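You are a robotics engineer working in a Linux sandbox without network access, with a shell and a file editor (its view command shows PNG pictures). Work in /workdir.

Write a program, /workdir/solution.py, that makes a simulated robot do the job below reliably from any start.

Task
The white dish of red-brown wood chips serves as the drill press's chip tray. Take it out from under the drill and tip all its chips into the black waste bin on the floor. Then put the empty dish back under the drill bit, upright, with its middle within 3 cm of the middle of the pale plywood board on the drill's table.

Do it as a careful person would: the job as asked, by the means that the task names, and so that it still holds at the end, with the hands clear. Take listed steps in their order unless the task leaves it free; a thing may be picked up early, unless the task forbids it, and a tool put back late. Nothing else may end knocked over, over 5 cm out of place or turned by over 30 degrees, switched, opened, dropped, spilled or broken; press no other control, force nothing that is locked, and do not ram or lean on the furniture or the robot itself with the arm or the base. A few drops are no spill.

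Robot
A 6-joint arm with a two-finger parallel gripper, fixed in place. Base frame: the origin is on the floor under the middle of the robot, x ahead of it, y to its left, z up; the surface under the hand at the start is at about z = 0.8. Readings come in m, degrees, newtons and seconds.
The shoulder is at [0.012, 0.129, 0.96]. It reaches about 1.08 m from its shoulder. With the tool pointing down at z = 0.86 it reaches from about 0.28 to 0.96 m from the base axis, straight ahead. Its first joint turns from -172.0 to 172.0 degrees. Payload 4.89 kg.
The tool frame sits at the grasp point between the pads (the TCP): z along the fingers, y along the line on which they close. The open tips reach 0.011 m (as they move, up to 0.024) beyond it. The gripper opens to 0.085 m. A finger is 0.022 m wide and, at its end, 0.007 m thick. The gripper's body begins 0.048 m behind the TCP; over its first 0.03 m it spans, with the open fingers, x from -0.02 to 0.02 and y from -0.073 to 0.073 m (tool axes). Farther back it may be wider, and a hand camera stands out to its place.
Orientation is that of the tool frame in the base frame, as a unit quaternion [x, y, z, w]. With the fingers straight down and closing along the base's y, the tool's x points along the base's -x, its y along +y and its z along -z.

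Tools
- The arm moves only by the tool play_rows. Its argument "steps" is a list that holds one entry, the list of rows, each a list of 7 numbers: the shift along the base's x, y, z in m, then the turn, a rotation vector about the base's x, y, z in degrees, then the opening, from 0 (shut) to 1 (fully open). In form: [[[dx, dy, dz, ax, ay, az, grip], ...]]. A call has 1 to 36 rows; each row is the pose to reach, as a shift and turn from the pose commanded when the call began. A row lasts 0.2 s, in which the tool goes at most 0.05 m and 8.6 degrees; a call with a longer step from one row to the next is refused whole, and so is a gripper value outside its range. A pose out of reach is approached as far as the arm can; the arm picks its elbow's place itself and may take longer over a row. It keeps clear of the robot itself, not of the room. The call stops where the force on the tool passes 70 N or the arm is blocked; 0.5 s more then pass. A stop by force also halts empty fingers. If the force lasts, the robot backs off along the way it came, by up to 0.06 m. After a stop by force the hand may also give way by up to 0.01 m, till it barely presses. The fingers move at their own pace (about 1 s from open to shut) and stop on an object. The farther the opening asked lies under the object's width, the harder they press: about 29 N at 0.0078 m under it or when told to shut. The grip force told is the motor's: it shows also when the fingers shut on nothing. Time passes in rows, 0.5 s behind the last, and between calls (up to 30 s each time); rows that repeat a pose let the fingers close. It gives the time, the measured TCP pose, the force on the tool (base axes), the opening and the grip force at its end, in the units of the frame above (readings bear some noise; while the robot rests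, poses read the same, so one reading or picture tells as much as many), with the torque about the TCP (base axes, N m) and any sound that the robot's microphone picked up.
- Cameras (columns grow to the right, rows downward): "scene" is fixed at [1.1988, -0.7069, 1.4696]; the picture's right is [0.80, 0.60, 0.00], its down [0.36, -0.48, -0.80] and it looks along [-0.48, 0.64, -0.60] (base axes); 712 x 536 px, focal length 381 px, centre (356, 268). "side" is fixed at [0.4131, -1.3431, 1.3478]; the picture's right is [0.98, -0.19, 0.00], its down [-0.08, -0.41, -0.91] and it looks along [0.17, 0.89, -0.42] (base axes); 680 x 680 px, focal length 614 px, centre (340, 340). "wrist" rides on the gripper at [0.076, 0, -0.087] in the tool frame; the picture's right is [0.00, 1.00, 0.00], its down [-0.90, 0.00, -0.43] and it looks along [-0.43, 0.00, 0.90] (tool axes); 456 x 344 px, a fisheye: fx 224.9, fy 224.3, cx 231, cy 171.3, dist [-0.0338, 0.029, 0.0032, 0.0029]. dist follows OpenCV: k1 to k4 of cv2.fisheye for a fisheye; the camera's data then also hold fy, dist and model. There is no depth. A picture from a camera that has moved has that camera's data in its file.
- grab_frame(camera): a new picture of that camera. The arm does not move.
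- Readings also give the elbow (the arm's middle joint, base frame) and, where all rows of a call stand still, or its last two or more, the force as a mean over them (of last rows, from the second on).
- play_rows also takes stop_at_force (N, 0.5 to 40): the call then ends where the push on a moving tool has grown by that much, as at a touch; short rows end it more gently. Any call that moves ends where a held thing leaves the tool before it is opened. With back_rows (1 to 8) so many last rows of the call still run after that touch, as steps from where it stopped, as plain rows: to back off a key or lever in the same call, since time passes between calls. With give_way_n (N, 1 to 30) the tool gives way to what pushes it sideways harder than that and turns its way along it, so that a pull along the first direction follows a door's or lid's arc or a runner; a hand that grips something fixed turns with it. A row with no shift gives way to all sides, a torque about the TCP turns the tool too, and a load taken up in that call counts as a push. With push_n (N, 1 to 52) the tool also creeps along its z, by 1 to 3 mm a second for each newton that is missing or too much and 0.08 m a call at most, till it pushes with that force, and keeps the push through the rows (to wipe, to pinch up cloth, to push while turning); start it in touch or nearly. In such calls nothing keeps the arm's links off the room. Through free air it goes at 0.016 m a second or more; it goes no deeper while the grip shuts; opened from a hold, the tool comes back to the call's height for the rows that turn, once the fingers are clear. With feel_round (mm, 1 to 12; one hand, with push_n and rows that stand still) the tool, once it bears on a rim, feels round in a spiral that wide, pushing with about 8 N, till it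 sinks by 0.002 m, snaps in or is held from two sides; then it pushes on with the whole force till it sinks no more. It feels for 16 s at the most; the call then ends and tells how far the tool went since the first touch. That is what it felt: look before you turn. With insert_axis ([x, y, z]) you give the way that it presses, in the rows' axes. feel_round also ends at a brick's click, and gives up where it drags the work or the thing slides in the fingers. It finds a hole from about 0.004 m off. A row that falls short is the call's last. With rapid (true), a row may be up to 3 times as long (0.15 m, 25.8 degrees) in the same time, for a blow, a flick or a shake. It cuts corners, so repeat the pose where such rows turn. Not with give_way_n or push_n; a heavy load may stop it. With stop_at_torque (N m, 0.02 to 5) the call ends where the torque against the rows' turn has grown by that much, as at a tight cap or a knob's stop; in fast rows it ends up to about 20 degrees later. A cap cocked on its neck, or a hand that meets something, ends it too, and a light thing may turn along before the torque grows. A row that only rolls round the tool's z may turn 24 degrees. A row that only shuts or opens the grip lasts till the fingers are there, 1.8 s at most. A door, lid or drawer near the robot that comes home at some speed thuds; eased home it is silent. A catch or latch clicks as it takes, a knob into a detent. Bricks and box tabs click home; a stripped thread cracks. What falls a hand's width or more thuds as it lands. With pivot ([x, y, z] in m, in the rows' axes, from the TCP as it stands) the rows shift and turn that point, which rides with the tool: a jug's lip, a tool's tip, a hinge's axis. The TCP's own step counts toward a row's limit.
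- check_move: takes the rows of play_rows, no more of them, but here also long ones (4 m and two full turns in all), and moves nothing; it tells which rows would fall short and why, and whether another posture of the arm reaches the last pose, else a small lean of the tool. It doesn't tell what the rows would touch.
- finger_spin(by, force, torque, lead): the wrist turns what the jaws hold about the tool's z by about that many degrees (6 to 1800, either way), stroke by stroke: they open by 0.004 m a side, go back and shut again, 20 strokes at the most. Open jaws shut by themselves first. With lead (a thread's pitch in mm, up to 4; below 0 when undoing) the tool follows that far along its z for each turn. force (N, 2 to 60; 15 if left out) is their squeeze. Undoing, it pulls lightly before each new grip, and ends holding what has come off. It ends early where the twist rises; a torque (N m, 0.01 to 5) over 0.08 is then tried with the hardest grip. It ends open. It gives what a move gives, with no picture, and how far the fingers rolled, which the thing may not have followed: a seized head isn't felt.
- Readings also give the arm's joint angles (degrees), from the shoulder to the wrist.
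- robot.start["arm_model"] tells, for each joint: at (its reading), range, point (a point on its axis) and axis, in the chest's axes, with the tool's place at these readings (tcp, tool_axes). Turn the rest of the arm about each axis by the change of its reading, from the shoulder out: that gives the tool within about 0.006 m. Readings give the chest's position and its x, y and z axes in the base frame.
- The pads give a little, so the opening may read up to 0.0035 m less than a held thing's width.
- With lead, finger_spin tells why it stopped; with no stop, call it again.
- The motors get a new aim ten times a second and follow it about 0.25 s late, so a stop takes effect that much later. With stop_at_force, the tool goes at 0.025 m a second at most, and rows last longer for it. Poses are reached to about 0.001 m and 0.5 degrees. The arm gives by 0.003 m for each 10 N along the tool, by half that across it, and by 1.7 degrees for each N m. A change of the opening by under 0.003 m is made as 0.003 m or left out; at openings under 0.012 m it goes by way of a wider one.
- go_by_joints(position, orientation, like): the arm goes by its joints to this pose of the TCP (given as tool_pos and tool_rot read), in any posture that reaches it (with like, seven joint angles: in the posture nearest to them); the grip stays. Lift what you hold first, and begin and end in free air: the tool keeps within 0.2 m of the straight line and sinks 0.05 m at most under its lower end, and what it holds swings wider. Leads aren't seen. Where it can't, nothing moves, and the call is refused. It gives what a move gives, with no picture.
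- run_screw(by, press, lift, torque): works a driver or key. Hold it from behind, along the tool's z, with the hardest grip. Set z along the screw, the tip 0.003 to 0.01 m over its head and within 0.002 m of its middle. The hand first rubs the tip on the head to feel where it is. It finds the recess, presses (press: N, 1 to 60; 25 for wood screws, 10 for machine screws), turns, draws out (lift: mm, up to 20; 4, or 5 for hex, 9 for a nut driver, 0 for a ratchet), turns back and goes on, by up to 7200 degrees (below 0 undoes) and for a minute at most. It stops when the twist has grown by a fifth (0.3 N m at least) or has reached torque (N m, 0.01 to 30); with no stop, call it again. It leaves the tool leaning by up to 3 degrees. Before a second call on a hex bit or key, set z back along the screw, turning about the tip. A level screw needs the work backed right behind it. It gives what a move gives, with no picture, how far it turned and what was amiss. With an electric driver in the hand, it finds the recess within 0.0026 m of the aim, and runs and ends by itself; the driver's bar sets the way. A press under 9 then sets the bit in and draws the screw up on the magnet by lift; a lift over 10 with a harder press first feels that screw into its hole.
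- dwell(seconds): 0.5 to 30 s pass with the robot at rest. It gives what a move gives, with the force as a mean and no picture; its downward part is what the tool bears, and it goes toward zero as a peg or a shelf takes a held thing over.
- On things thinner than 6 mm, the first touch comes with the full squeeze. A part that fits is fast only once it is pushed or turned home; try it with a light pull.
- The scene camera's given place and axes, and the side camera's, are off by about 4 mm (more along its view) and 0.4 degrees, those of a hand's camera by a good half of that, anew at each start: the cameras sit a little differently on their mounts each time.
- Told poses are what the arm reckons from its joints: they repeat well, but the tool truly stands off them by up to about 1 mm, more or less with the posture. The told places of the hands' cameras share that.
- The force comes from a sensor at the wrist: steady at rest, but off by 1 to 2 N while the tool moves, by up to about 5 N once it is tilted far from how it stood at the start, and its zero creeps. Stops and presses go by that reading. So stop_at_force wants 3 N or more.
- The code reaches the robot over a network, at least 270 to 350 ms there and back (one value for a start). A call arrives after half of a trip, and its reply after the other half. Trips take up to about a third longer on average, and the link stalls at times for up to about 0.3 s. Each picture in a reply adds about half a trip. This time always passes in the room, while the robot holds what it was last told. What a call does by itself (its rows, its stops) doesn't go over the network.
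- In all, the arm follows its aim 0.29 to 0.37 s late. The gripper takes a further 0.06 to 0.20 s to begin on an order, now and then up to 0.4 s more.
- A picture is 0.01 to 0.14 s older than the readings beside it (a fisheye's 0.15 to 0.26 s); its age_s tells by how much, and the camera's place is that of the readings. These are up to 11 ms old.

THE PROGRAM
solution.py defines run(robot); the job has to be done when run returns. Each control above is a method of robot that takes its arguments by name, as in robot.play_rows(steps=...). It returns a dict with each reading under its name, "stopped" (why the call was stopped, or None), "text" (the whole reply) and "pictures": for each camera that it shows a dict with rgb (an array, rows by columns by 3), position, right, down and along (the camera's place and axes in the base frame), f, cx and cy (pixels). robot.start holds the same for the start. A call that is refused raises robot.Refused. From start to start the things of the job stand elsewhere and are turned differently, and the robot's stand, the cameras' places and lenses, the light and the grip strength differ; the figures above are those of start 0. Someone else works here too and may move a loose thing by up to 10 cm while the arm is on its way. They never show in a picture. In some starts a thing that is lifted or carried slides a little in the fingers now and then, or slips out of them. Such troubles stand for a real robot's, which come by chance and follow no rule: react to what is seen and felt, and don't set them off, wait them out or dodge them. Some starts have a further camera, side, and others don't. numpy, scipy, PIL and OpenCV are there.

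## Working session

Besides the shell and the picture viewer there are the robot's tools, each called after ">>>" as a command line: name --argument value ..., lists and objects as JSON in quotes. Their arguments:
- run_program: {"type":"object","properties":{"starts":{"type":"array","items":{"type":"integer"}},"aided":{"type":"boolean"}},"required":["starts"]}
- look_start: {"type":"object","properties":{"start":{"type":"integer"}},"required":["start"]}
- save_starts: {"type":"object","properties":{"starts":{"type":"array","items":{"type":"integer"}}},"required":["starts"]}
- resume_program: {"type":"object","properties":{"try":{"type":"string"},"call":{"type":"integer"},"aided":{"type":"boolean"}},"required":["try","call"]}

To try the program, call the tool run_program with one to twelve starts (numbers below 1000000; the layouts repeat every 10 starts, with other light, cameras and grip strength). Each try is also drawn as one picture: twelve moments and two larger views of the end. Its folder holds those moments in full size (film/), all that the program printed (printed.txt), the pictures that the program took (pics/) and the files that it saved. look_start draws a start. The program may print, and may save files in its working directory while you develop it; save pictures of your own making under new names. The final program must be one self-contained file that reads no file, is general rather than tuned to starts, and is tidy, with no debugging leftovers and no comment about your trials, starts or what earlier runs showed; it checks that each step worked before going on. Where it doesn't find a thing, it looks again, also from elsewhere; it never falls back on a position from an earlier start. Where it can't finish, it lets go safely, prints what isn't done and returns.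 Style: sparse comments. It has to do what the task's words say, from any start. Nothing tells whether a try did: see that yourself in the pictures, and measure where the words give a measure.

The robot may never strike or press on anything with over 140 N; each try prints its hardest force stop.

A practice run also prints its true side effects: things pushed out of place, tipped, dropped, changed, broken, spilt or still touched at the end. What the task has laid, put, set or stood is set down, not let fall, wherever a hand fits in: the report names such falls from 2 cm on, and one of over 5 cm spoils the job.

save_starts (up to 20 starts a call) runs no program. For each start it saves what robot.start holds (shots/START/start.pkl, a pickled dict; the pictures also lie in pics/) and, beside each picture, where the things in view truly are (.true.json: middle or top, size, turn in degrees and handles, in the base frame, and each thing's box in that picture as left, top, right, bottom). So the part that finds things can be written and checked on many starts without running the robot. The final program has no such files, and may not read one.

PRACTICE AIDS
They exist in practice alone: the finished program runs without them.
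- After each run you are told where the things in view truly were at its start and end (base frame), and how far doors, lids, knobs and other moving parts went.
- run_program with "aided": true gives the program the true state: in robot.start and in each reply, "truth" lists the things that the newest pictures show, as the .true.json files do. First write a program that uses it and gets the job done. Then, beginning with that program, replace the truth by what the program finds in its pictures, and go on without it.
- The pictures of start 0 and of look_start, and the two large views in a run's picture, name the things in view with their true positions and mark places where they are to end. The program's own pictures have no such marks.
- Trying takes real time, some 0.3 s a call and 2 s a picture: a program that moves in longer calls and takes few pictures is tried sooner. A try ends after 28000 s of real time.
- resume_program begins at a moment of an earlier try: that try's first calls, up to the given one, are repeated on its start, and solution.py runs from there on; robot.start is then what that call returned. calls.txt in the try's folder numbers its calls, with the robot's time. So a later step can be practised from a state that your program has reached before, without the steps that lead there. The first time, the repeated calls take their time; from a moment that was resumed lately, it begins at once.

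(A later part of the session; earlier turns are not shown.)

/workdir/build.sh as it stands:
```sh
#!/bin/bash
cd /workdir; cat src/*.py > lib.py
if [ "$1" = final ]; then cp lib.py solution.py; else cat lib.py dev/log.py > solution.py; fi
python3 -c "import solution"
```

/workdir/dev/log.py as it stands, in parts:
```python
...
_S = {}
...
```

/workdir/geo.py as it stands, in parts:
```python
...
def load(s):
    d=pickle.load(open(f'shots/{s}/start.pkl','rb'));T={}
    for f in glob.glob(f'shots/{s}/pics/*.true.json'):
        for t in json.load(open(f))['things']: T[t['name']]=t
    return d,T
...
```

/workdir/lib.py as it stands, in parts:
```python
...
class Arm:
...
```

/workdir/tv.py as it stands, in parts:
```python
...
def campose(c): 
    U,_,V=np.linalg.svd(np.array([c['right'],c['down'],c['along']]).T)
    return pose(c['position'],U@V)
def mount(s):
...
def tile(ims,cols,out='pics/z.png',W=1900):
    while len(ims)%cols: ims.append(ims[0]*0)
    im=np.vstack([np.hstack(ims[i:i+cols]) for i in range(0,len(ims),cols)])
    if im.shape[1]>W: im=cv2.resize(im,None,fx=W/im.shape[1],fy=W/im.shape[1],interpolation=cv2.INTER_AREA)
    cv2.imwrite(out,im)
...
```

>>> run_program --starts '[200,201,202,203,204,205,206,207,208,209]'

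```text
start 200: the program ran to its end; ended at 292 s after 123 calls; force stops 0; side effects: none; picture: runs/029_start200/film.png
truly, at the start (base frame, m): oil dish middle [0.564, 0.591, 0.999], turned -45.0 degrees; waste bin middle [0.758, -0.218, 0.175], turned -62.0 degrees; plywood backer board top [0.619, 0.478, 0.982], turned -45.0 degrees; drill press switch middle [0.572, 0.441, 1.332], turned to -25.0 degrees (shut -25.0, open 25.0); drill chuck middle [0.636, 0.495, 1.181], turned to 0.0 degrees (shut 0.0, open 360.0); drill quill middle [0.636, 0.495, 1.289], slid to 0.0 (shut 0.0, open 0.06); feed handle middle [0.747, 0.455, 1.327], turned to 0.0 degrees (shut 0.0, open 170.0); quill lock lever middle [0.575, 0.54, 1.28], turned to 70.0 degrees (shut 0.0, open 70.0); plywood board middle [0.62, 0.477, 0.978], turned -45.0 degrees; grip mat middle [0.636, 0.473, 0.972], its own corners [[0.397, 0.525, 0.972], [0.681, 0.241, 0.972], [0.837, 0.38, 0.972], [0.608, 0.735, 0.972]], 100% lying open
truly, at the end (base frame, m): oil dish middle [0.622, 0.484, 0.999], turned 43.0 degrees; waste bin middle [0.758, -0.218, 0.175], turned -62.0 degrees; plywood backer board top [0.619, 0.477, 0.982], turned -45.0 degrees; drill chuck middle [0.636, 0.495, 1.181], turned to 0.0 degrees (shut 0.0, open 360.0); drill press switch middle [0.572, 0.441, 1.332], turned to -25.0 degrees (shut -25.0, open 25.0); quill lock lever middle [0.575, 0.54, 1.28], turned to 70.0 degrees (shut 0.0, open 70.0); drill quill middle [0.636, 0.495, 1.289], slid to 0.0 (shut 0.0, open 0.06); plywood board middle [0.62, 0.476, 0.978], turned -45.0 degrees; grip mat middle [0.636, 0.474, 0.972], its own corners [[0.397, 0.525, 0.972], [0.681, 0.242, 0.972],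 [0.837, 0.38, 0.972], [0.608, 0.736, 0.972]], 100% lying open; drill press table middle [0.637, 0.487, 0.954], slid to 0.0 (shut 0.0, open 0.04); feed handle middle [0.747, 0.455, 1.327], turned to 0.0 degrees (shut 0.0, open 170.0)
truly, parts that move: drill press switch turns from -25 (shut) to 25 (open) degrees: -25 at the start, -25 to -25 on the way, -25 at the end; drill chuck turns from 0 (shut) to 360 (open) degrees: 0 at the start, 0 to 0 on the way, 0 at the end; drill quill slides from 0 (shut) to 60 (open) mm: 0 at the start, 0 to 0 on the way, 0 at the end; feed handle turns from 0 (shut) to 170 (open) degrees: 0 at the start, 0 to 0 on the way, 0 at the end; quill lock lever turns from 0 (shut) to 70 (open) degrees: 70 at the start, 70 to 70 on the way, 70 at the end; drill press table slides from 0 (shut) to 40 (open) mm: 0 at the start, 0 to 0 on the way, 0 at the end; table crank turns from 0 (shut) to 1800 (open) degrees: 0 at the start, 0 to 0.1 on the way, 0.1 at the end; support roller turns from 0 (shut) to 360 (open) degrees: -0 at the start, -0 to -0 on the way, -0 at the end

start 201: the program ran to its end; ended at 318 s after 146 calls; force stops 0; side effects: none; picture: runs/029_start201/film.png
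truly, at the start (base frame, m): oil dish middle [0.021, 0.698, 0.999], turned 0.0 degrees; waste bin middle [0.836, 0.269, 0.175], turned -111.0 degrees; plywood backer board top [0.05, 0.726, 0.982], turned 0.0 degrees; drill press switch middle [0.043, 0.667, 1.332], turned to -25.0 degrees (shut -25.0, open 25.0); quill lock lever middle [-0.026, 0.739, 1.28], turned to 70.0 degrees (shut 0.0, open 70.0); drill quill middle [0.05, 0.75, 1.289], slid to 0.0 (shut 0.0, open 0.06); drill chuck middle [0.05, 0.75, 1.181], turned to 0.0 degrees (shut 0.0, open 360.0); plywood board middle [0.051, 0.726, 0.978], turned 0.0 degrees; grip mat middle [0.065, 0.735, 0.972], its own corners [[-0.14, 0.602, 0.972], [0.261, 0.602, 0.972], [0.273, 0.81, 0.972], [-0.14, 0.9, 0.972]], 100% lying open; feed handle middle [0.156, 0.8, 1.327], turned to 0.0 degrees (shut 0.0, open 170.0); drill press table middle [0.056, 0.745, 0.954], slid to 0.0 (shut 0.0, open 0.04)
truly, at the end (base frame, m): oil dish middle [0.059, 0.744, 0.999], turned 32.0 degrees; waste bin middle [0.836, 0.269, 0.175], turned -111.0 degrees; plywood backer board top [0.057, 0.743, 0.982], turned -1.0 degrees; drill chuck middle [0.05, 0.75, 1.181], turned to 0.0 degrees (shut 0.0, open 360.0); drill press switch middle [0.043, 0.667, 1.332], turned to -25.0 degrees (shut -25.0, open 25.0); quill lock lever middle [-0.026, 0.739, 1.28], turned to 70.0 degrees (shut 0.0, open 70.0); drill quill middle [0.05, 0.75, 1.289], slid to 0.0 (shut 0.0, open 0.06); grip mat middle [0.066, 0.736, 0.972], its own corners [[-0.139, 0.602, 0.972], [0.262, 0.604, 0.972], [0.273, 0.812, 0.972], [-0.14, 0.9, 0.972]], 100% lying open; plywood board middle [0.058, 0.743, 0.978], turned -1.0 degrees; drill press table middle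 [0.056, 0.745, 0.954], slid to 0.0 (shut 0.0, open 0.04); feed handle middle [0.156, 0.8, 1.327], turned to -0.0 degrees (shut 0.0, open 170.0)
truly, parts that move: drill press switch turns from -25 (shut) to 25 (open) degrees: -25 at the start, -25 to -25 on the way, -25 at the end; quill lock lever turns from 0 (shut) to 70 (open) degrees: 70 at the start, 70 to 70 on the way, 70 at the end; drill quill slides from 0 (shut) to 60 (open) mm: 0 at the start, 0 to 0 on the way, 0 at the end; drill chuck turns from 0 (shut) to 360 (open) degrees: 0 at the start, 0 to 0 on the way, 0 at the end; feed handle turns from 0 (shut) to 170 (open) degrees: 0 at the start, 0 to 0 on the way, -0 at the end; drill press table slides from 0 (shut) to 40 (open) mm: 0 at the start, 0 to 0 on the way, 0 at the end; table crank turns from 0 (shut) to 1800 (open) degrees: 0 at the start, 0 to 0.1 on the way, 0.1 at the end; support roller turns from 0 (shut) to 360 (open) degrees: -0 at the start, -0 to -0 on the way, -0 at the end

start 202: the program ran to its end; ended at 190 s after 77 calls; force stops 0; side effects: none; picture: runs/029_start202/film.png
truly, at the start (base frame, m): oil dish middle [0.768, 0.447, 0.999], turned 52.0 degrees; waste bin middle [0.81, -0.181, 0.175], turned -146.0 degrees; plywood backer board top [0.726, 0.514, 0.982], turned -45.0 degrees
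truly, at the end (base frame, m): oil dish middle [0.729, 0.517, 0.999], turned 103.0 degrees; waste bin middle [0.81, -0.181, 0.175], turned -146.0 degrees; plywood backer board top [0.727, 0.515, 0.982], turned -45.0 degrees; drill chuck middle [0.742, 0.531, 1.181], turned to 0.0 degrees (shut 0.0, open 360.0); drill press switch middle [0.678, 0.477, 1.332], turned to -25.0 degrees (shut -25.0, open 25.0); quill lock lever middle [0.681, 0.576, 1.28], turned to 70.0 degrees (shut 0.0, open 70.0); drill quill middle [0.742, 0.531, 1.289], slid to 0.0 (shut 0.0, open 0.06); plywood board middle [0.728, 0.514, 0.978], turned -45.0 degrees; grip mat middle [0.743, 0.51, 0.972], its own corners [[0.504, 0.561, 0.972], [0.788, 0.278, 0.972], [0.944, 0.416, 0.972], [0.715, 0.772, 0.972]], 100% lying open; drill press table middle [0.743, 0.522, 0.954], slid to 0.0 (shut 0.0, open 0.04); feed handle middle [0.853, 0.491, 1.327], turned to 0.0 degrees (shut 0.0, open 170.0)
truly, parts that move: drill press switch turns from -25 (shut) to 25 (open) degrees: -25 at the start, -25 to -25 on the way, -25 at the end; quill lock lever turns from 0 (shut) to 70 (open) degrees: 70 at the start, 70 to 70 on the way, 70 at the end; drill chuck turns from 0 (shut) to 360 (open) degrees: 0 at the start, 0 to 0 on the way, 0 at the end; drill quill slides from 0 (shut) to 60 (open) mm: 0 at the start, 0 to 0 on the way, 0 at the end; feed handle turns from 0 (shut) to 170 (open) degrees: 0 at the start, 0 to 0 on the way, 0 at the end; drill press table slides from 0 (shut) to 40 (open) mm: 0 at the start, 0 to 0 on the way, 0 at the end; support roller turns from 0 (shut) to 360 (open) degrees: -0 at the start, -0 to -0 on the way, -0 at the end; table crank turns from 0 (shut) to 1800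 (open) degrees: 0 at the start, 0 to 0 on the way, 0 at the end

start 203: the program ran to its end; ended at 363 s after 143 calls; force stops 0; side effects: none; picture: runs/029_start203/film.png
truly, at the start (base frame, m): oil dish middle [0.68, 0.572, 0.999], turned -102.0 degrees; waste bin middle [0.734, -0.341, 0.175], turned -66.0 degrees; plywood backer board top [0.725, 0.514, 0.982], turned -45.0 degrees
truly, at the end (base frame, m): oil dish middle [0.729, 0.516, 0.999], turned -14.0 degrees; waste bin middle [0.734, -0.341, 0.175], turned -66.0 degrees; plywood backer board top [0.725, 0.513, 0.982], turned -45.0 degrees; drill chuck middle [0.742, 0.531, 1.181], turned to 0.0 degrees (shut 0.0, open 360.0); drill press switch middle [0.678, 0.477, 1.332], turned to -25.0 degrees (shut -25.0, open 25.0); quill lock lever middle [0.681, 0.576, 1.28], turned to 70.0 degrees (shut 0.0, open 70.0); drill quill middle [0.742, 0.531, 1.289], slid to 0.0 (shut 0.0, open 0.06); plywood board middle [0.726, 0.512, 0.978], turned -45.0 degrees; grip mat middle [0.742, 0.509, 0.972], its own corners [[0.503, 0.56, 0.972], [0.787, 0.277, 0.972], [0.943, 0.415, 0.972], [0.714, 0.771, 0.972]], 100% lying open; drill press table middle [0.743, 0.522, 0.954], slid to 0.0 (shut 0.0, open 0.04); feed handle middle [0.853, 0.491, 1.327], turned to 0.0 degrees (shut 0.0, open 170.0)
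truly, parts that move: drill press switch turns from -25 (shut) to 25 (open) degrees: -25 at the start, -25 to -25 on the way, -25 at the end; drill quill slides from 0 (shut) to 60 (open) mm: 0 at the start, 0 to 0 on the way, 0 at the end; drill chuck turns from 0 (shut) to 360 (open) degrees: 0 at the start, 0 to 0 on the way, 0 at the end; quill lock lever turns from 0 (shut) to 70 (open) degrees: 70 at the start, 70 to 70 on the way, 70 at the end; feed handle turns from 0 (shut) to 170 (open) degrees: 0 at the start, 0 to 0 on the way, 0 at the end; drill press table slides from 0 (shut) to 40 (open) mm: 0 at the start, 0 to 0 on the way, 0 at the end; table crank turns from 0 (shut) to 1800 (open) degrees: 0 at the start, 0 to 0 on the way, 0 at the end; support roller turns from 0 (shut) to 360 (open) degrees: -0 at the start, -0 to -0 on the way, -0 at the end

start 204: the program ran to its end; ended at 453 s after 190 calls; force stops 0; side effects: none; picture: runs/029_start204/film.png
truly, at the start (base frame, m): oil dish middle [0.615, 0.442, 0.999], turned 133.0 degrees; waste bin middle [0.621, -0.387, 0.175], turned 123.0 degrees; plywood backer board top [0.62, 0.478, 0.982], turned -45.0 degrees; drill press switch middle [0.572, 0.441, 1.332], turned to -25.0 degrees (shut -25.0, open 25.0); drill chuck middle [0.636, 0.495, 1.181], turned to 0.0 degrees (shut 0.0, open 360.0); drill quill middle [0.636, 0.495, 1.289], slid to 0.0 (shut 0.0, open 0.06); quill lock lever middle [0.575, 0.54, 1.28], turned to 70.0 degrees (shut 0.0, open 70.0); feed handle middle [0.747, 0.455, 1.327], turned to 0.0 degrees (shut 0.0, open 170.0); plywood board middle [0.62, 0.477, 0.978], turned -45.0 degrees; grip mat middle [0.636, 0.473, 0.972],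 its own corners [[0.397, 0.525, 0.972], [0.681, 0.241, 0.972], [0.837, 0.38, 0.972], [0.608, 0.735, 0.972]], 100% lying open
truly, at the end (base frame, m): oil dish middle [0.62, 0.48, 0.999], turned -100.0 degrees; waste bin middle [0.621, -0.387, 0.175], turned 123.0 degrees; plywood backer board top [0.618, 0.478, 0.982], turned -45.0 degrees; drill chuck middle [0.636, 0.495, 1.181], turned to 0.0 degrees (shut 0.0, open 360.0); drill press switch middle [0.572, 0.441, 1.332], turned to -25.0 degrees (shut -25.0, open 25.0); quill lock lever middle [0.575, 0.54, 1.28], turned to 70.0 degrees (shut 0.0, open 70.0); drill quill middle [0.636, 0.495, 1.289], slid to 0.0 (shut 0.0, open 0.06); plywood board middle [0.619, 0.477, 0.978], turned -45.0 degrees; grip mat middle [0.636, 0.473, 0.972], its own corners [[0.397, 0.525, 0.972], [0.681, 0.241, 0.972], [0.837, 0.38, 0.972], [0.608, 0.735, 0.972]], 100% lying open; drill press table middle [0.637, 0.487, 0.954], slid to 0.0 (shut 0.0, open 0.04); feed handle middle [0.747, 0.455, 1.327], turned to 0.0 degrees (shut 0.0, open 170.0)
truly, parts that move: drill press switch turns from -25 (shut) to 25 (open) degrees: -25 at the start, -25 to -25 on the way, -25 at the end; drill chuck turns from 0 (shut) to 360 (open) degrees: 0 at the start, 0 to 0 on the way, 0 at the end; drill quill slides from 0 (shut) to 60 (open) mm: 0 at the start, 0 to 0 on the way, 0 at the end; quill lock lever turns from 0 (shut) to 70 (open) degrees: 70 at the start, 70 to 70 on the way, 70 at the end; feed handle turns from 0 (shut) to 170 (open) degrees: 0 at the start, 0 to 0 on the way, 0 at the end; drill press table slides from 0 (shut) to 40 (open) mm: 0 at the start, 0 to 0 on the way, 0 at the end; support roller turns from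 0 (shut) to 360 (open) degrees: -0 at the start, -0 to -0 on the way, -0 at the end; table crank turns from 0 (shut) to 1800 (open) degrees: 0 at the start, 0 to 0.1 on the way, 0.1 at the end

start 205: the program ran to its end; ended at 195 s after 82 calls; force stops 0; side effects: none; picture: runs/029_start205/film.png
truly, at the start (base frame, m): oil dish middle [0.644, 0.639, 0.999], turned 64.0 degrees; waste bin middle [0.762, -0.106, 0.175], turned -102.0 degrees; plywood backer board top [0.69, 0.549, 0.982], turned -45.0 degrees
truly, at the end (base frame, m): oil dish middle [0.693, 0.547, 0.999], turned 102.0 degrees; waste bin middle [0.762, -0.106, 0.175], turned -102.0 degrees; plywood backer board top [0.69, 0.549, 0.982], turned -45.0 degrees; drill chuck middle [0.707, 0.566, 1.181], turned to 0.0 degrees (shut 0.0, open 360.0); drill press switch middle [0.643, 0.512, 1.332], turned to -25.0 degrees (shut -25.0, open 25.0); quill lock lever middle [0.645, 0.611, 1.28], turned to 70.0 degrees (shut 0.0, open 70.0); drill quill middle [0.707, 0.566, 1.289], slid to 0.0 (shut 0.0, open 0.06); plywood board middle [0.691, 0.548, 0.977], turned -45.0 degrees; grip mat middle [0.707, 0.544, 0.972], its own corners [[0.468, 0.596, 0.972], [0.751, 0.312, 0.972], [0.907, 0.451, 0.972], [0.678, 0.806, 0.972]], 100% lying open; drill press table middle [0.708, 0.558, 0.954], slid to 0.0 (shut 0.0, open 0.04); feed handle middle [0.817, 0.526, 1.327], turned to 0.0 degrees (shut 0.0, open 170.0)
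truly, parts that move: drill press switch turns from -25 (shut) to 25 (open) degrees: -25 at the start, -25 to -25 on the way, -25 at the end; quill lock lever turns from 0 (shut) to 70 (open) degrees: 70 at the start, 70 to 70 on the way, 70 at the end; drill quill slides from 0 (shut) to 60 (open) mm: 0 at the start, 0 to 0 on the way, 0 at the end; drill chuck turns from 0 (shut) to 360 (open) degrees: 0 at the start, 0 to 0 on the way, 0 at the end; feed handle turns from 0 (shut) to 170 (open) degrees: 0 at the start, 0 to 0 on the way, 0 at the end; drill press table slides from 0 (shut) to 40 (open) mm: 0 at the start, 0 to 0 on the way, 0 at the end; table crank turns from 0 (shut) to 1800 (open) degrees: 0 at the start, 0 to 0 on the way, 0 at the end; support roller turns from 0 (shut) to 360 (open) degrees: -0 at the start, -0 to -0 on the way, -0 at the end

start 206: the program ran to its end; ended at 197 s after 85 calls; force stops 0; side effects: none; picture: runs/029_start206/film.png
truly, at the start (base frame, m): oil dish middle [0.702, 0.474, 0.999], turned -84.0 degrees; waste bin middle [0.61, -0.323, 0.175], turned -5.0 degrees; plywood backer board top [0.655, 0.513, 0.982], turned -45.0 degrees; drill press switch middle [0.608, 0.476, 1.332], turned to -25.0 degrees (shut -25.0, open 25.0)
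truly, at the end (base frame, m): oil dish middle [0.659, 0.515, 0.999], turned -37.0 degrees; waste bin middle [0.61, -0.323, 0.175], turned -5.0 degrees; plywood backer board top [0.655, 0.513, 0.982], turned -45.0 degrees; drill chuck middle [0.672, 0.53, 1.181], turned to 0.0 degrees (shut 0.0, open 360.0); drill press switch middle [0.608, 0.476, 1.332], turned to -25.0 degrees (shut -25.0, open 25.0); quill lock lever middle [0.61, 0.576, 1.28], turned to 70.0 degrees (shut 0.0, open 70.0); drill quill middle [0.672, 0.53, 1.289], slid to 0.0 (shut 0.0, open 0.06); plywood board middle [0.655, 0.512, 0.978], turned -45.0 degrees; grip mat middle [0.672, 0.509, 0.972], its own corners [[0.433, 0.56, 0.972], [0.716, 0.277, 0.972], [0.872, 0.415, 0.972], [0.643, 0.771, 0.972]], 100% lying open; drill press table middle [0.673, 0.522, 0.954], slid to 0.0 (shut 0.0, open 0.04); feed handle middle [0.782, 0.491, 1.327], turned to 0.0 degrees (shut 0.0, open 170.0)
truly, parts that move: drill press switch turns from -25 (shut) to 25 (open) degrees: -25 at the start, -25 to -25 on the way, -25 at the end; quill lock lever turns from 0 (shut) to 70 (open) degrees: 70 at the start, 70 to 70 on the way, 70 at the end; drill chuck turns from 0 (shut) to 360 (open) degrees: 0 at the start, 0 to 0 on the way, 0 at the end; drill quill slides from 0 (shut) to 60 (open) mm: 0 at the start, 0 to 0 on the way, 0 at the end; feed handle turns from 0 (shut) to 170 (open) degrees: 0 at the start, 0 to 0 on the way, 0 at the end; drill press table slides from 0 (shut) to 40 (open) mm: 0 at the start, 0 to 0 on the way, 0 at the end; support roller turns from 0 (shut) to 360 (open) degrees: -0 at the start, -0 to -0 on the way, -0 at the end; table crank turns from 0 (shut) to 1800 (open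) degrees: 0 at the start, 0 to 0 on the way, 0 at the end

start 207: the program ran to its end; ended at 208 s after 89 calls; force stops 0; side effects: none; picture: runs/029_start207/film.png
truly, at the start (base frame, m): oil dish middle [0.654, 0.568, 0.999], turned -135.0 degrees; waste bin middle [0.665, -0.124, 0.175], turned 160.0 degrees; plywood backer board top [0.69, 0.478, 0.982], turned -45.0 degrees
truly, at the end (base frame, m): oil dish middle [0.692, 0.481, 0.999], turned -90.0 degrees; waste bin middle [0.665, -0.124, 0.175], turned 160.0 degrees; plywood backer board top [0.69, 0.479, 0.982], turned -45.0 degrees; drill chuck middle [0.707, 0.495, 1.181], turned to 0.0 degrees (shut 0.0, open 360.0); drill press switch middle [0.643, 0.441, 1.332], turned to -25.0 degrees (shut -25.0, open 25.0); quill lock lever middle [0.645, 0.541, 1.28], turned to 70.0 degrees (shut 0.0, open 70.0); drill quill middle [0.707, 0.495, 1.289], slid to 0.0 (shut 0.0, open 0.06); plywood board middle [0.691, 0.477, 0.978], turned -45.0 degrees; grip mat middle [0.707, 0.474, 0.972], its own corners [[0.468, 0.525, 0.972], [0.751, 0.242, 0.972], [0.907, 0.38, 0.972], [0.679, 0.736, 0.972]], 100% lying open; drill press table middle [0.708, 0.487, 0.954], slid to 0.0 (shut 0.0, open 0.04); feed handle middle [0.817, 0.456, 1.327], turned to 0.0 degrees (shut 0.0, open 170.0)
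truly, parts that move: drill press switch turns from -25 (shut) to 25 (open) degrees: -25 at the start, -25 to -25 on the way, -25 at the end; drill quill slides from 0 (shut) to 60 (open) mm: 0 at the start, 0 to 0 on the way, 0 at the end; quill lock lever turns from 0 (shut) to 70 (open) degrees: 70 at the start, 70 to 70 on the way, 70 at the end; drill chuck turns from 0 (shut) to 360 (open) degrees: 0 at the start, 0 to 0 on the way, 0 at the end; feed handle turns from 0 (shut) to 170 (open) degrees: 0 at the start, 0 to 0 on the way, 0 at the end; drill press table slides from 0 (shut) to 40 (open) mm: 0 at the start, 0 to 0 on the way, 0 at the end; table crank turns from 0 (shut) to 1800 (open) degrees: 0 at the start, 0 to 0 on the way, 0 at the end; support roller turns from 0 (shut) to 360 (open) degrees: -0 at the start, -0 to -0 on the way, -0 at the end

start 208: the program ran to its end; ended at 461 s after 199 calls; force stops 0; side effects: none; picture: runs/029_start208/film.png
truly, at the start (base frame, m): oil dish middle [0.473, 0.692, 0.999], turned -81.0 degrees; waste bin middle [0.834, -0.124, 0.175], turned -118.0 degrees; plywood backer board top [0.478, 0.69, 0.982], turned -45.0 degrees; drill press switch middle [0.431, 0.653, 1.332], turned to -25.0 degrees (shut -25.0, open 25.0); drill quill middle [0.495, 0.707, 1.289], slid to 0.0 (shut 0.0, open 0.06); quill lock lever middle [0.434, 0.753, 1.28], turned to 70.0 degrees (shut 0.0, open 70.0); drill chuck middle [0.495, 0.707, 1.181], turned to 0.0 degrees (shut 0.0, open 360.0)
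truly, at the end (base frame, m): oil dish middle [0.485, 0.701, 0.999], turned -33.0 degrees; waste bin middle [0.834, -0.124, 0.175], turned -118.0 degrees; plywood backer board top [0.481, 0.693, 0.982], turned -45.0 degrees; drill chuck middle [0.495, 0.707, 1.181], turned to 0.0 degrees (shut 0.0, open 360.0); drill press switch middle [0.431, 0.653, 1.332], turned to -25.0 degrees (shut -25.0, open 25.0); quill lock lever middle [0.434, 0.753, 1.28], turned to 70.0 degrees (shut 0.0, open 70.0); drill quill middle [0.495, 0.707, 1.289], slid to 0.0 (shut 0.0, open 0.06); plywood board middle [0.481, 0.692, 0.978], turned -45.0 degrees; grip mat middle [0.495, 0.686, 0.972], its own corners [[0.256, 0.737, 0.972], [0.54, 0.454, 0.972], [0.696, 0.592, 0.972], [0.467, 0.948, 0.972]], 100% lying open; drill press table middle [0.496, 0.699, 0.954], slid to 0.0 (shut 0.0, open 0.04); feed handle middle [0.605, 0.667, 1.327], turned to 0.0 degrees (shut 0.0, open 170.0)
truly, parts that move: drill press switch turns from -25 (shut) to 25 (open) degrees: -25 at the start, -25 to -25 on the way, -25 at the end; drill quill slides from 0 (shut) to 60 (open) mm: 0 at the start, 0 to 0 on the way, 0 at the end; quill lock lever turns from 0 (shut) to 70 (open) degrees: 70 at the start, 70 to 70 on the way, 70 at the end; drill chuck turns from 0 (shut) to 360 (open) degrees: 0 at the start, 0 to 0 on the way, 0 at the end; feed handle turns from 0 (shut) to 170 (open) degrees: 0 at the start, 0 to 0 on the way, 0 at the end; drill press table slides from 0 (shut) to 40 (open) mm: 0 at the start, 0 to 0 on the way, 0 at the end; table crank turns from 0 (shut) to 1800 (open) degrees: 0 at the start, 0 to 0.1 on the way, 0.1 at the end; support roller turns from 0 (shut) to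 360 (open) degrees: -0 at the start, -0 to -0 on the way, -0 at the end

start 209: the program ran to its end; ended at 420 s after 169 calls; force stops 0; side effects: none; picture: runs/029_start209/film.png
truly, at the start (base frame, m): oil dish middle [0.745, 0.487, 0.999], turned -30.0 degrees; waste bin middle [0.869, -0.471, 0.175], turned -89.0 degrees; plywood backer board top [0.761, 0.478, 0.982], turned -45.0 degrees
truly, at the end (base frame, m): oil dish middle [0.764, 0.477, 0.999], turned 101.0 degrees; waste bin middle [0.869, -0.471, 0.175], turned -89.0 degrees; plywood backer board top [0.761, 0.479, 0.982], turned -45.0 degrees; drill chuck middle [0.778, 0.495, 1.181], turned to 0.0 degrees (shut 0.0, open 360.0); drill press switch middle [0.714, 0.441, 1.332], turned to -25.0 degrees (shut -25.0, open 25.0); quill lock lever middle [0.716, 0.541, 1.28], turned to 70.0 degrees (shut 0.0, open 70.0); drill quill middle [0.778, 0.495, 1.289], slid to 0.0 (shut 0.0, open 0.06); plywood board middle [0.762, 0.478, 0.978], turned -45.0 degrees; grip mat middle [0.778, 0.474, 0.972], its own corners [[0.539, 0.525, 0.972], [0.822, 0.242, 0.972], [0.978, 0.38, 0.972], [0.749, 0.736, 0.972]], 100% lying open; drill press table middle [0.778, 0.487, 0.954], slid to 0.0 (shut 0.0, open 0.04); feed handle middle [0.888, 0.456, 1.327], turned to 0.0 degrees (shut 0.0, open 170.0)
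truly, parts that move: drill press switch turns from -25 (shut) to 25 (open) degrees: -25 at the start, -25 to -25 on the way, -25 at the end; quill lock lever turns from 0 (shut) to 70 (open) degrees: 70 at the start, 70 to 70 on the way, 70 at the end; drill chuck turns from 0 (shut) to 360 (open) degrees: 0 at the start, 0 to 0 on the way, 0 at the end; drill quill slides from 0 (shut) to 60 (open) mm: 0 at the start, 0 to 0 on the way, 0 at the end; drill press table slides from 0 (shut) to 40 (open) mm: 0 at the start, 0 to 0 on the way, 0 at the end; feed handle turns from 0 (shut) to 170 (open) degrees: 0 at the start, 0 to 0 on the way, 0 at the end; table crank turns from 0 (shut) to 1800 (open) degrees: 0 at the start, 0 to 0 on the way, 0 at the end; support roller turns from 0 (shut) to 360 (open) degrees: -0 at the start, -0 to -0 on the way, -0 at the end
```

```bash
cd /workdir; cat ends.py; for r in runs/029_*; do echo $r $(cat $r/printed.txt); done; python3 ends.py '029_*'
```

```text
from tv import *
import sys
ims=[]
for run in sorted(sum((glob.glob(f'runs/{a}') for a in sys.argv[1:]),[])):
    fs=sorted(glob.glob(f'{run}/pics/*wrist.png'))
    a=cv2.resize(cv2.imread(fs[-2])[95:255,110:290],None,fx=2.1,fy=2.1,interpolation=cv2.INTER_CUBIC)
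    cv2.putText(a,run.split('start')[1],(5,22),0,.8,(0,0,255),2);ims.append(a)
tile(ims,5)
runs/029_start200
runs/029_start201
runs/029_start202
runs/029_start203
runs/029_start204
runs/029_start205
runs/029_start206
runs/029_start207
runs/029_start208
runs/029_start209
```

View /workdir/pics/z.png

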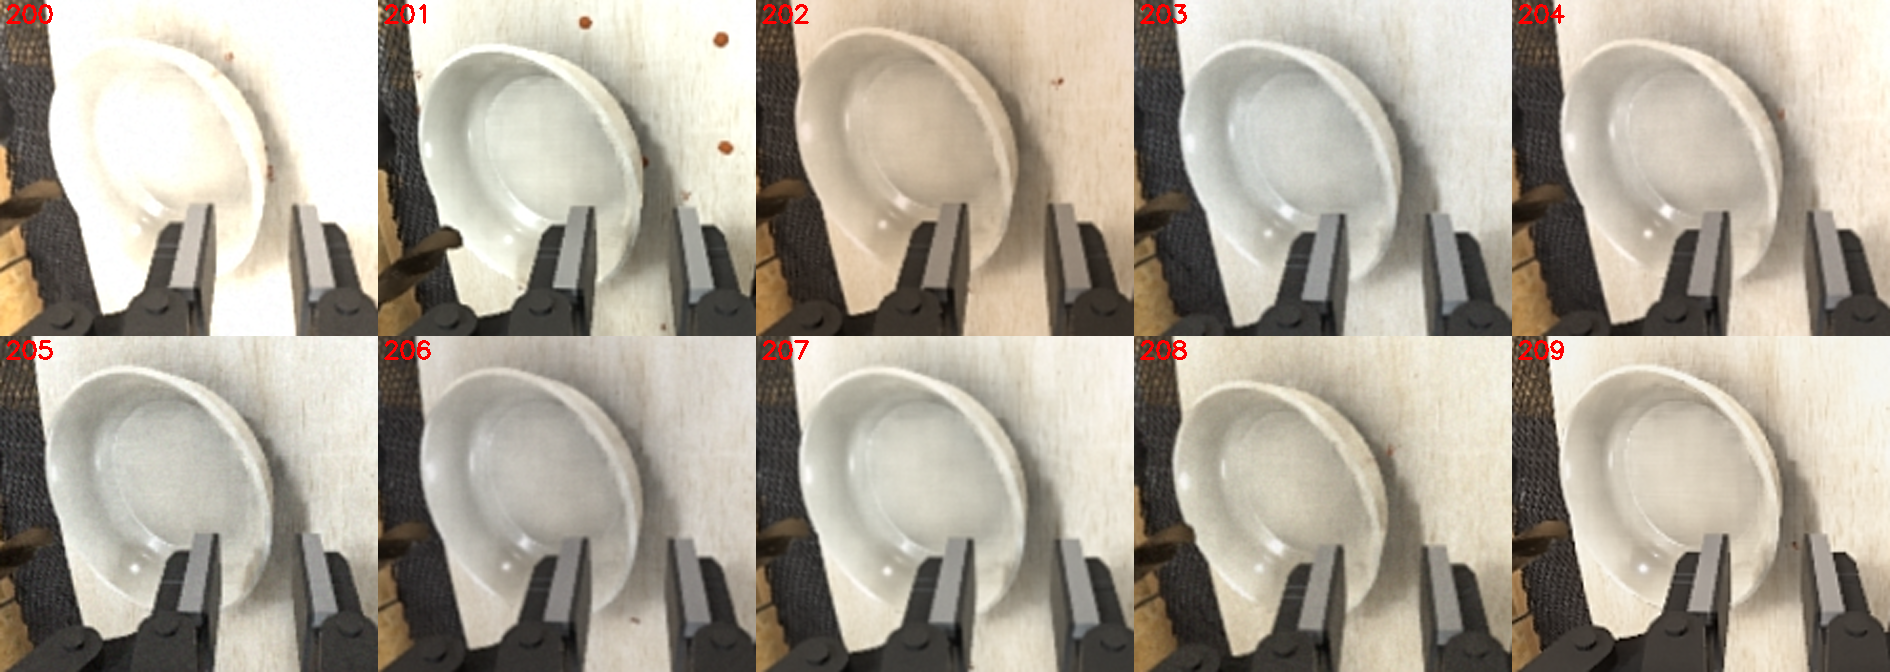

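View /workdir/runs/029_start201/film.png

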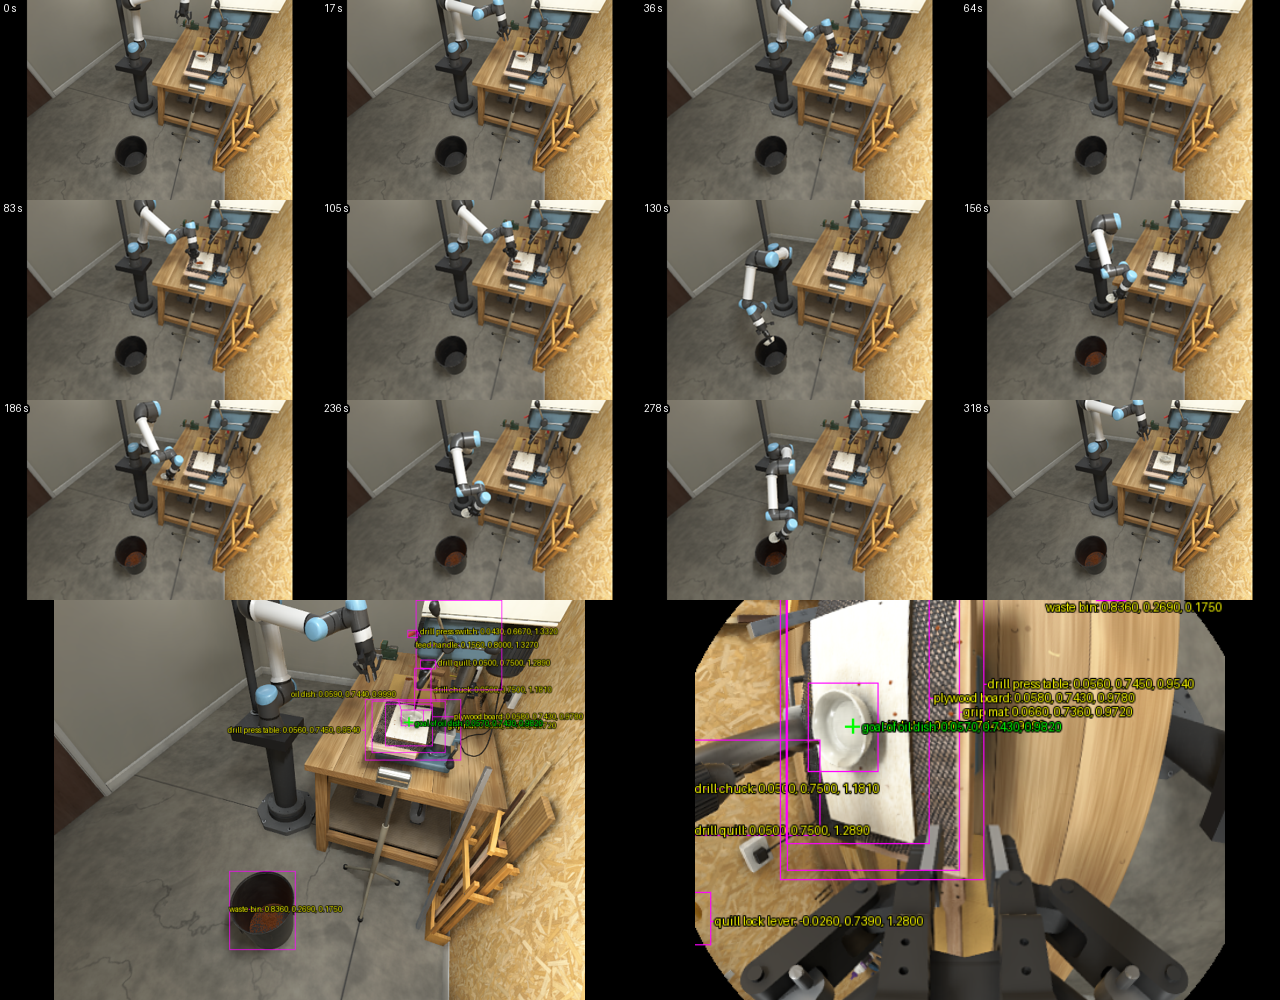

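```bash
cd /workdir && cat seqpics.py; ls runs/029_start201/pics/*wrist.png | head -30 | tr '\n' ' '; sed -n 1,62p runs/029_start201/calls.txt | cut -c1-60 | paste - - - ; python3 - <<'E'
from tv import *
fs=sorted(glob.glob('runs/029_start201/pics/*wrist.png'))[2:22]
ims=[]
for f in fs:
    a=cv2.imread(f)[20:320,60:400].copy();c=json.load(open(f[:-4]+'.json'));cv2.putText(a,f.split('/')[-1][:3]+str(np.round(c['position'],3)),(5,18),0,.5,(0,0,255),2);ims.append(a)
tile(ims,5)
E
```

```text
from tv import *
import sys
fs=sorted(glob.glob(f'runs/{sys.argv[1]}/pics/*wrist.png'))[-int(sys.argv[2]):]
ims=[]
for i,f in enumerate(fs):
    im=cv2.resize(cv2.imread(f)[115:275,90:260],None,fx=1.85,fy=1.85,interpolation=cv2.INTER_CUBIC);cv2.putText(im,str(i),(5,20),0,.7,(0,0,255),2);ims.append(im)
tile(ims,6)
runs/029_start201/pics/000_wrist.png runs/029_start201/pics/005_wrist.png runs/029_start201/pics/008_wrist.png runs/029_start201/pics/012_wrist.png runs/029_start201/pics/015_wrist.png runs/029_start201/pics/021_wrist.png runs/029_start201/pics/025_wrist.png runs/029_start201/pics/027_wrist.png runs/029_start201/pics/030_wrist.png runs/029_start201/pics/032_wrist.png runs/029_start201/pics/039_wrist.png runs/029_start201/pics/041_wrist.png runs/029_start201/pics/049_wrist.png runs/029_start201/pics/053_wrist.png runs/029_start201/pics/055_wrist.png runs/029_start201/pics/062_wrist.png runs/029_start201/pics/069_wrist.png runs/029_start201/pics/073_wrist.png runs/029_start201/pics/075_wrist.png runs/029_start201/pics/078_wrist.png runs/029_start201/pics/080_wrist.png runs/029_start201/pics/083_wrist.png runs/029_start201/pics/085_wrist.png runs/029_start201/pics/095_wrist.png runs/029_start201/pics/098_wrist.png runs/029_start201/pics/100_wrist.png runs/029_start201/pics/106_wrist.png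 runs/029_start201/pics/109_wrist.png runs/029_start201/pics/116_wrist.png runs/029_start201/pics/119_wrist.png 1 2.0 s play_rows	2 7.8 s play_rows	3 12.8 s play_rows
4 13.1 s grab_frame	5 15.7 s play_rows	6 16.0 s grab_frame
7 16.6 s grab_frame	8 17.1 s grab_frame	9 19.7 s play_rows
10 20.0 s grab_frame	11 22.2 s play_rows	12 22.5 s grab_frame
13 25.5 s play_rows	14 27.1 s play_rows	15 31.0 s play_rows
16 32.6 s play_rows	17 32.9 s grab_frame	18 34.8 s play_rows
19 36.4 s play_rows	20 36.7 s grab_frame	21 39.7 s play_rows
22 40.0 s grab_frame	23 43.7 s play_rows	24 44.0 s grab_frame
25 47.0 s play_rows	26 47.4 s grab_frame	27 52.8 s play_rows
28 54.2 s play_rows	29 56.9 s play_rows	30 58.4 s play_rows
31 58.7 s grab_frame	32 60.3 s play_rows	33 60.6 s grab_frame
34 63.6 s play_rows	35 65.0 s play_rows	36 69.2 s play_rows
37 70.5 s play_rows	38 72.3 s play_rows	39 72.6 s grab_frame
40 74.5 s play_rows	41 76.0 s play_rows	42 76.3 s grab_frame
43 78.0 s play_rows	44 78.3 s grab_frame	45 83.2 s play_rows
46 84.7 s play_rows	47 87.5 s play_rows	48 88.9 s play_rows
49 89.2 s grab_frame	50 92.2 s play_rows	51 93.8 s play_rows
52 98.0 s play_rows	53 99.4 s play_rows	54 101.0 s play_rows
55 101.3 s grab_frame	56 103.1 s play_rows	57 104.7 s play_rows
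58 105.0 s grab_frame	59 108.1 s play_rows	60 108.4 s grab_frame
61 112.3 s play_rows	62 112.6 s grab_frame	
```

View /workdir/pics/z.png

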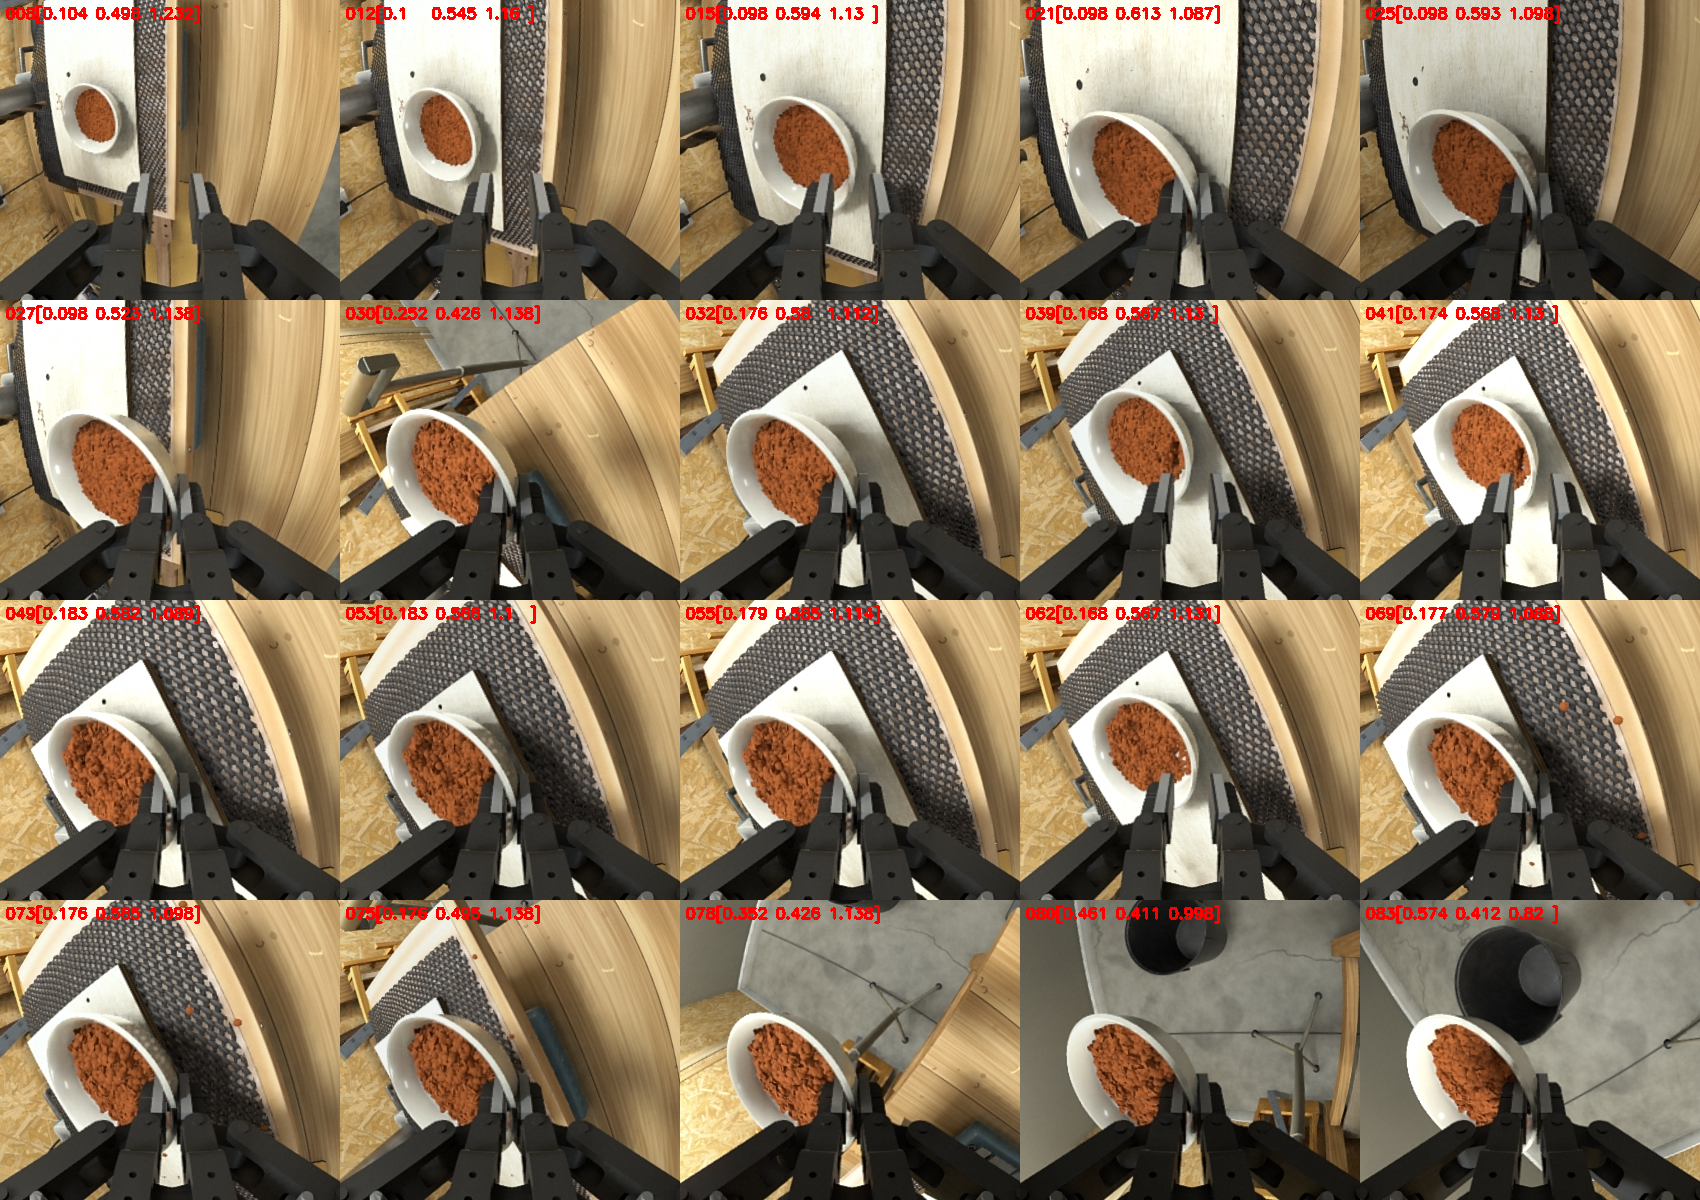

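```bash
cd /workdir && cat >> dev/log.py <<'E'
_play = Arm.play
def _pl(self, poses, **o):
    _play(self, poses, **o)
    if _S.get("tag") in ("close_on", "set_down"):
        L = self.last; print("      call %d open %.3f -> w %.4f F %s T %s g %.0f at %s %s" % (self.robot.n, self.opening, L["width"], L["contact_force"], L["wrist_torque"], L["grasp_force"], np.round(L["tool_pos"], 4), "STOP" if L["stopped"] else ""))
Arm.play = _pl
E
./build.sh
```

```text
(no output)
```

>>> run_program --starts '[201]' --aided true

```text
start 201: the program ran to its end; ended at 479 s after 211 calls; force stops 0; side effects: none; picture: runs/030_start201/film.png
truly, at the start (base frame, m): oil dish middle [0.021, 0.698, 0.999], turned 0.0 degrees; waste bin middle [0.836, 0.269, 0.175], turned -111.0 degrees; plywood backer board top [0.05, 0.726, 0.982], turned 0.0 degrees; drill press switch middle [0.043, 0.667, 1.332], turned to -25.0 degrees (shut -25.0, open 25.0); quill lock lever middle [-0.026, 0.739, 1.28], turned to 70.0 degrees (shut 0.0, open 70.0); drill quill middle [0.05, 0.75, 1.289], slid to 0.0 (shut 0.0, open 0.06); drill chuck middle [0.05, 0.75, 1.181], turned to 0.0 degrees (shut 0.0, open 360.0); plywood board middle [0.051, 0.726, 0.978], turned 0.0 degrees; grip mat middle [0.065, 0.735, 0.972], its own corners [[-0.14, 0.602, 0.972], [0.261, 0.602, 0.972], [0.273, 0.81, 0.972], [-0.14, 0.9, 0.972]], 100% lying open; feed handle middle [0.156, 0.8, 1.327], turned to 0.0 degrees (shut 0.0, open 170.0); drill press table middle [0.056, 0.745, 0.954], slid to 0.0 (shut 0.0, open 0.04)
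truly, at the end (base frame, m): oil dish middle [0.055, 0.726, 0.999], turned 122.0 degrees; waste bin middle [0.836, 0.269, 0.175], turned -111.0 degrees; plywood backer board top [0.051, 0.726, 0.982], turned 0.0 degrees; drill chuck middle [0.05, 0.75, 1.181], turned to 0.0 degrees (shut 0.0, open 360.0); drill press switch middle [0.043, 0.667, 1.332], turned to -25.0 degrees (shut -25.0, open 25.0); quill lock lever middle [-0.026, 0.739, 1.28], turned to 70.0 degrees (shut 0.0, open 70.0); drill quill middle [0.05, 0.75, 1.289], slid to 0.0 (shut 0.0, open 0.06); plywood board middle [0.052, 0.726, 0.978], turned 0.0 degrees; grip mat middle [0.066, 0.735, 0.972], its own corners [[-0.14, 0.602, 0.972], [0.261, 0.602, 0.972], [0.274, 0.81, 0.972], [-0.139, 0.9, 0.972]], 100% lying open; drill press table middle [0.056, 0.745, 0.954], slid to 0.0 (shut 0.0, open 0.04); feed handle middle [0.156, 0.8, 1.327], turned to 0.0 degrees (shut 0.0, open 170.0)
truly, parts that move: drill press switch turns from -25 (shut) to 25 (open) degrees: -25 at the start, -25 to -25 on the way, -25 at the end; quill lock lever turns from 0 (shut) to 70 (open) degrees: 70 at the start, 70 to 70 on the way, 70 at the end; drill quill slides from 0 (shut) to 60 (open) mm: 0 at the start, 0 to 0 on the way, 0 at the end; drill chuck turns from 0 (shut) to 360 (open) degrees: 0 at the start, 0 to 0 on the way, 0 at the end; feed handle turns from 0 (shut) to 170 (open) degrees: 0 at the start, 0 to 0 on the way, 0 at the end; drill press table slides from 0 (shut) to 40 (open) mm: 0 at the start, 0 to 0 on the way, 0 at the end; table crank turns from 0 (shut) to 1800 (open) degrees: 0 at the start, 0 to 0.1 on the way, 0.1 at the end; support roller turns from 0 (shut) to 360 (open)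 degrees: -0 at the start, -0 to -0 on the way, -0 at the end
   [209] strays_seen 0
END t=479 calls 211
```

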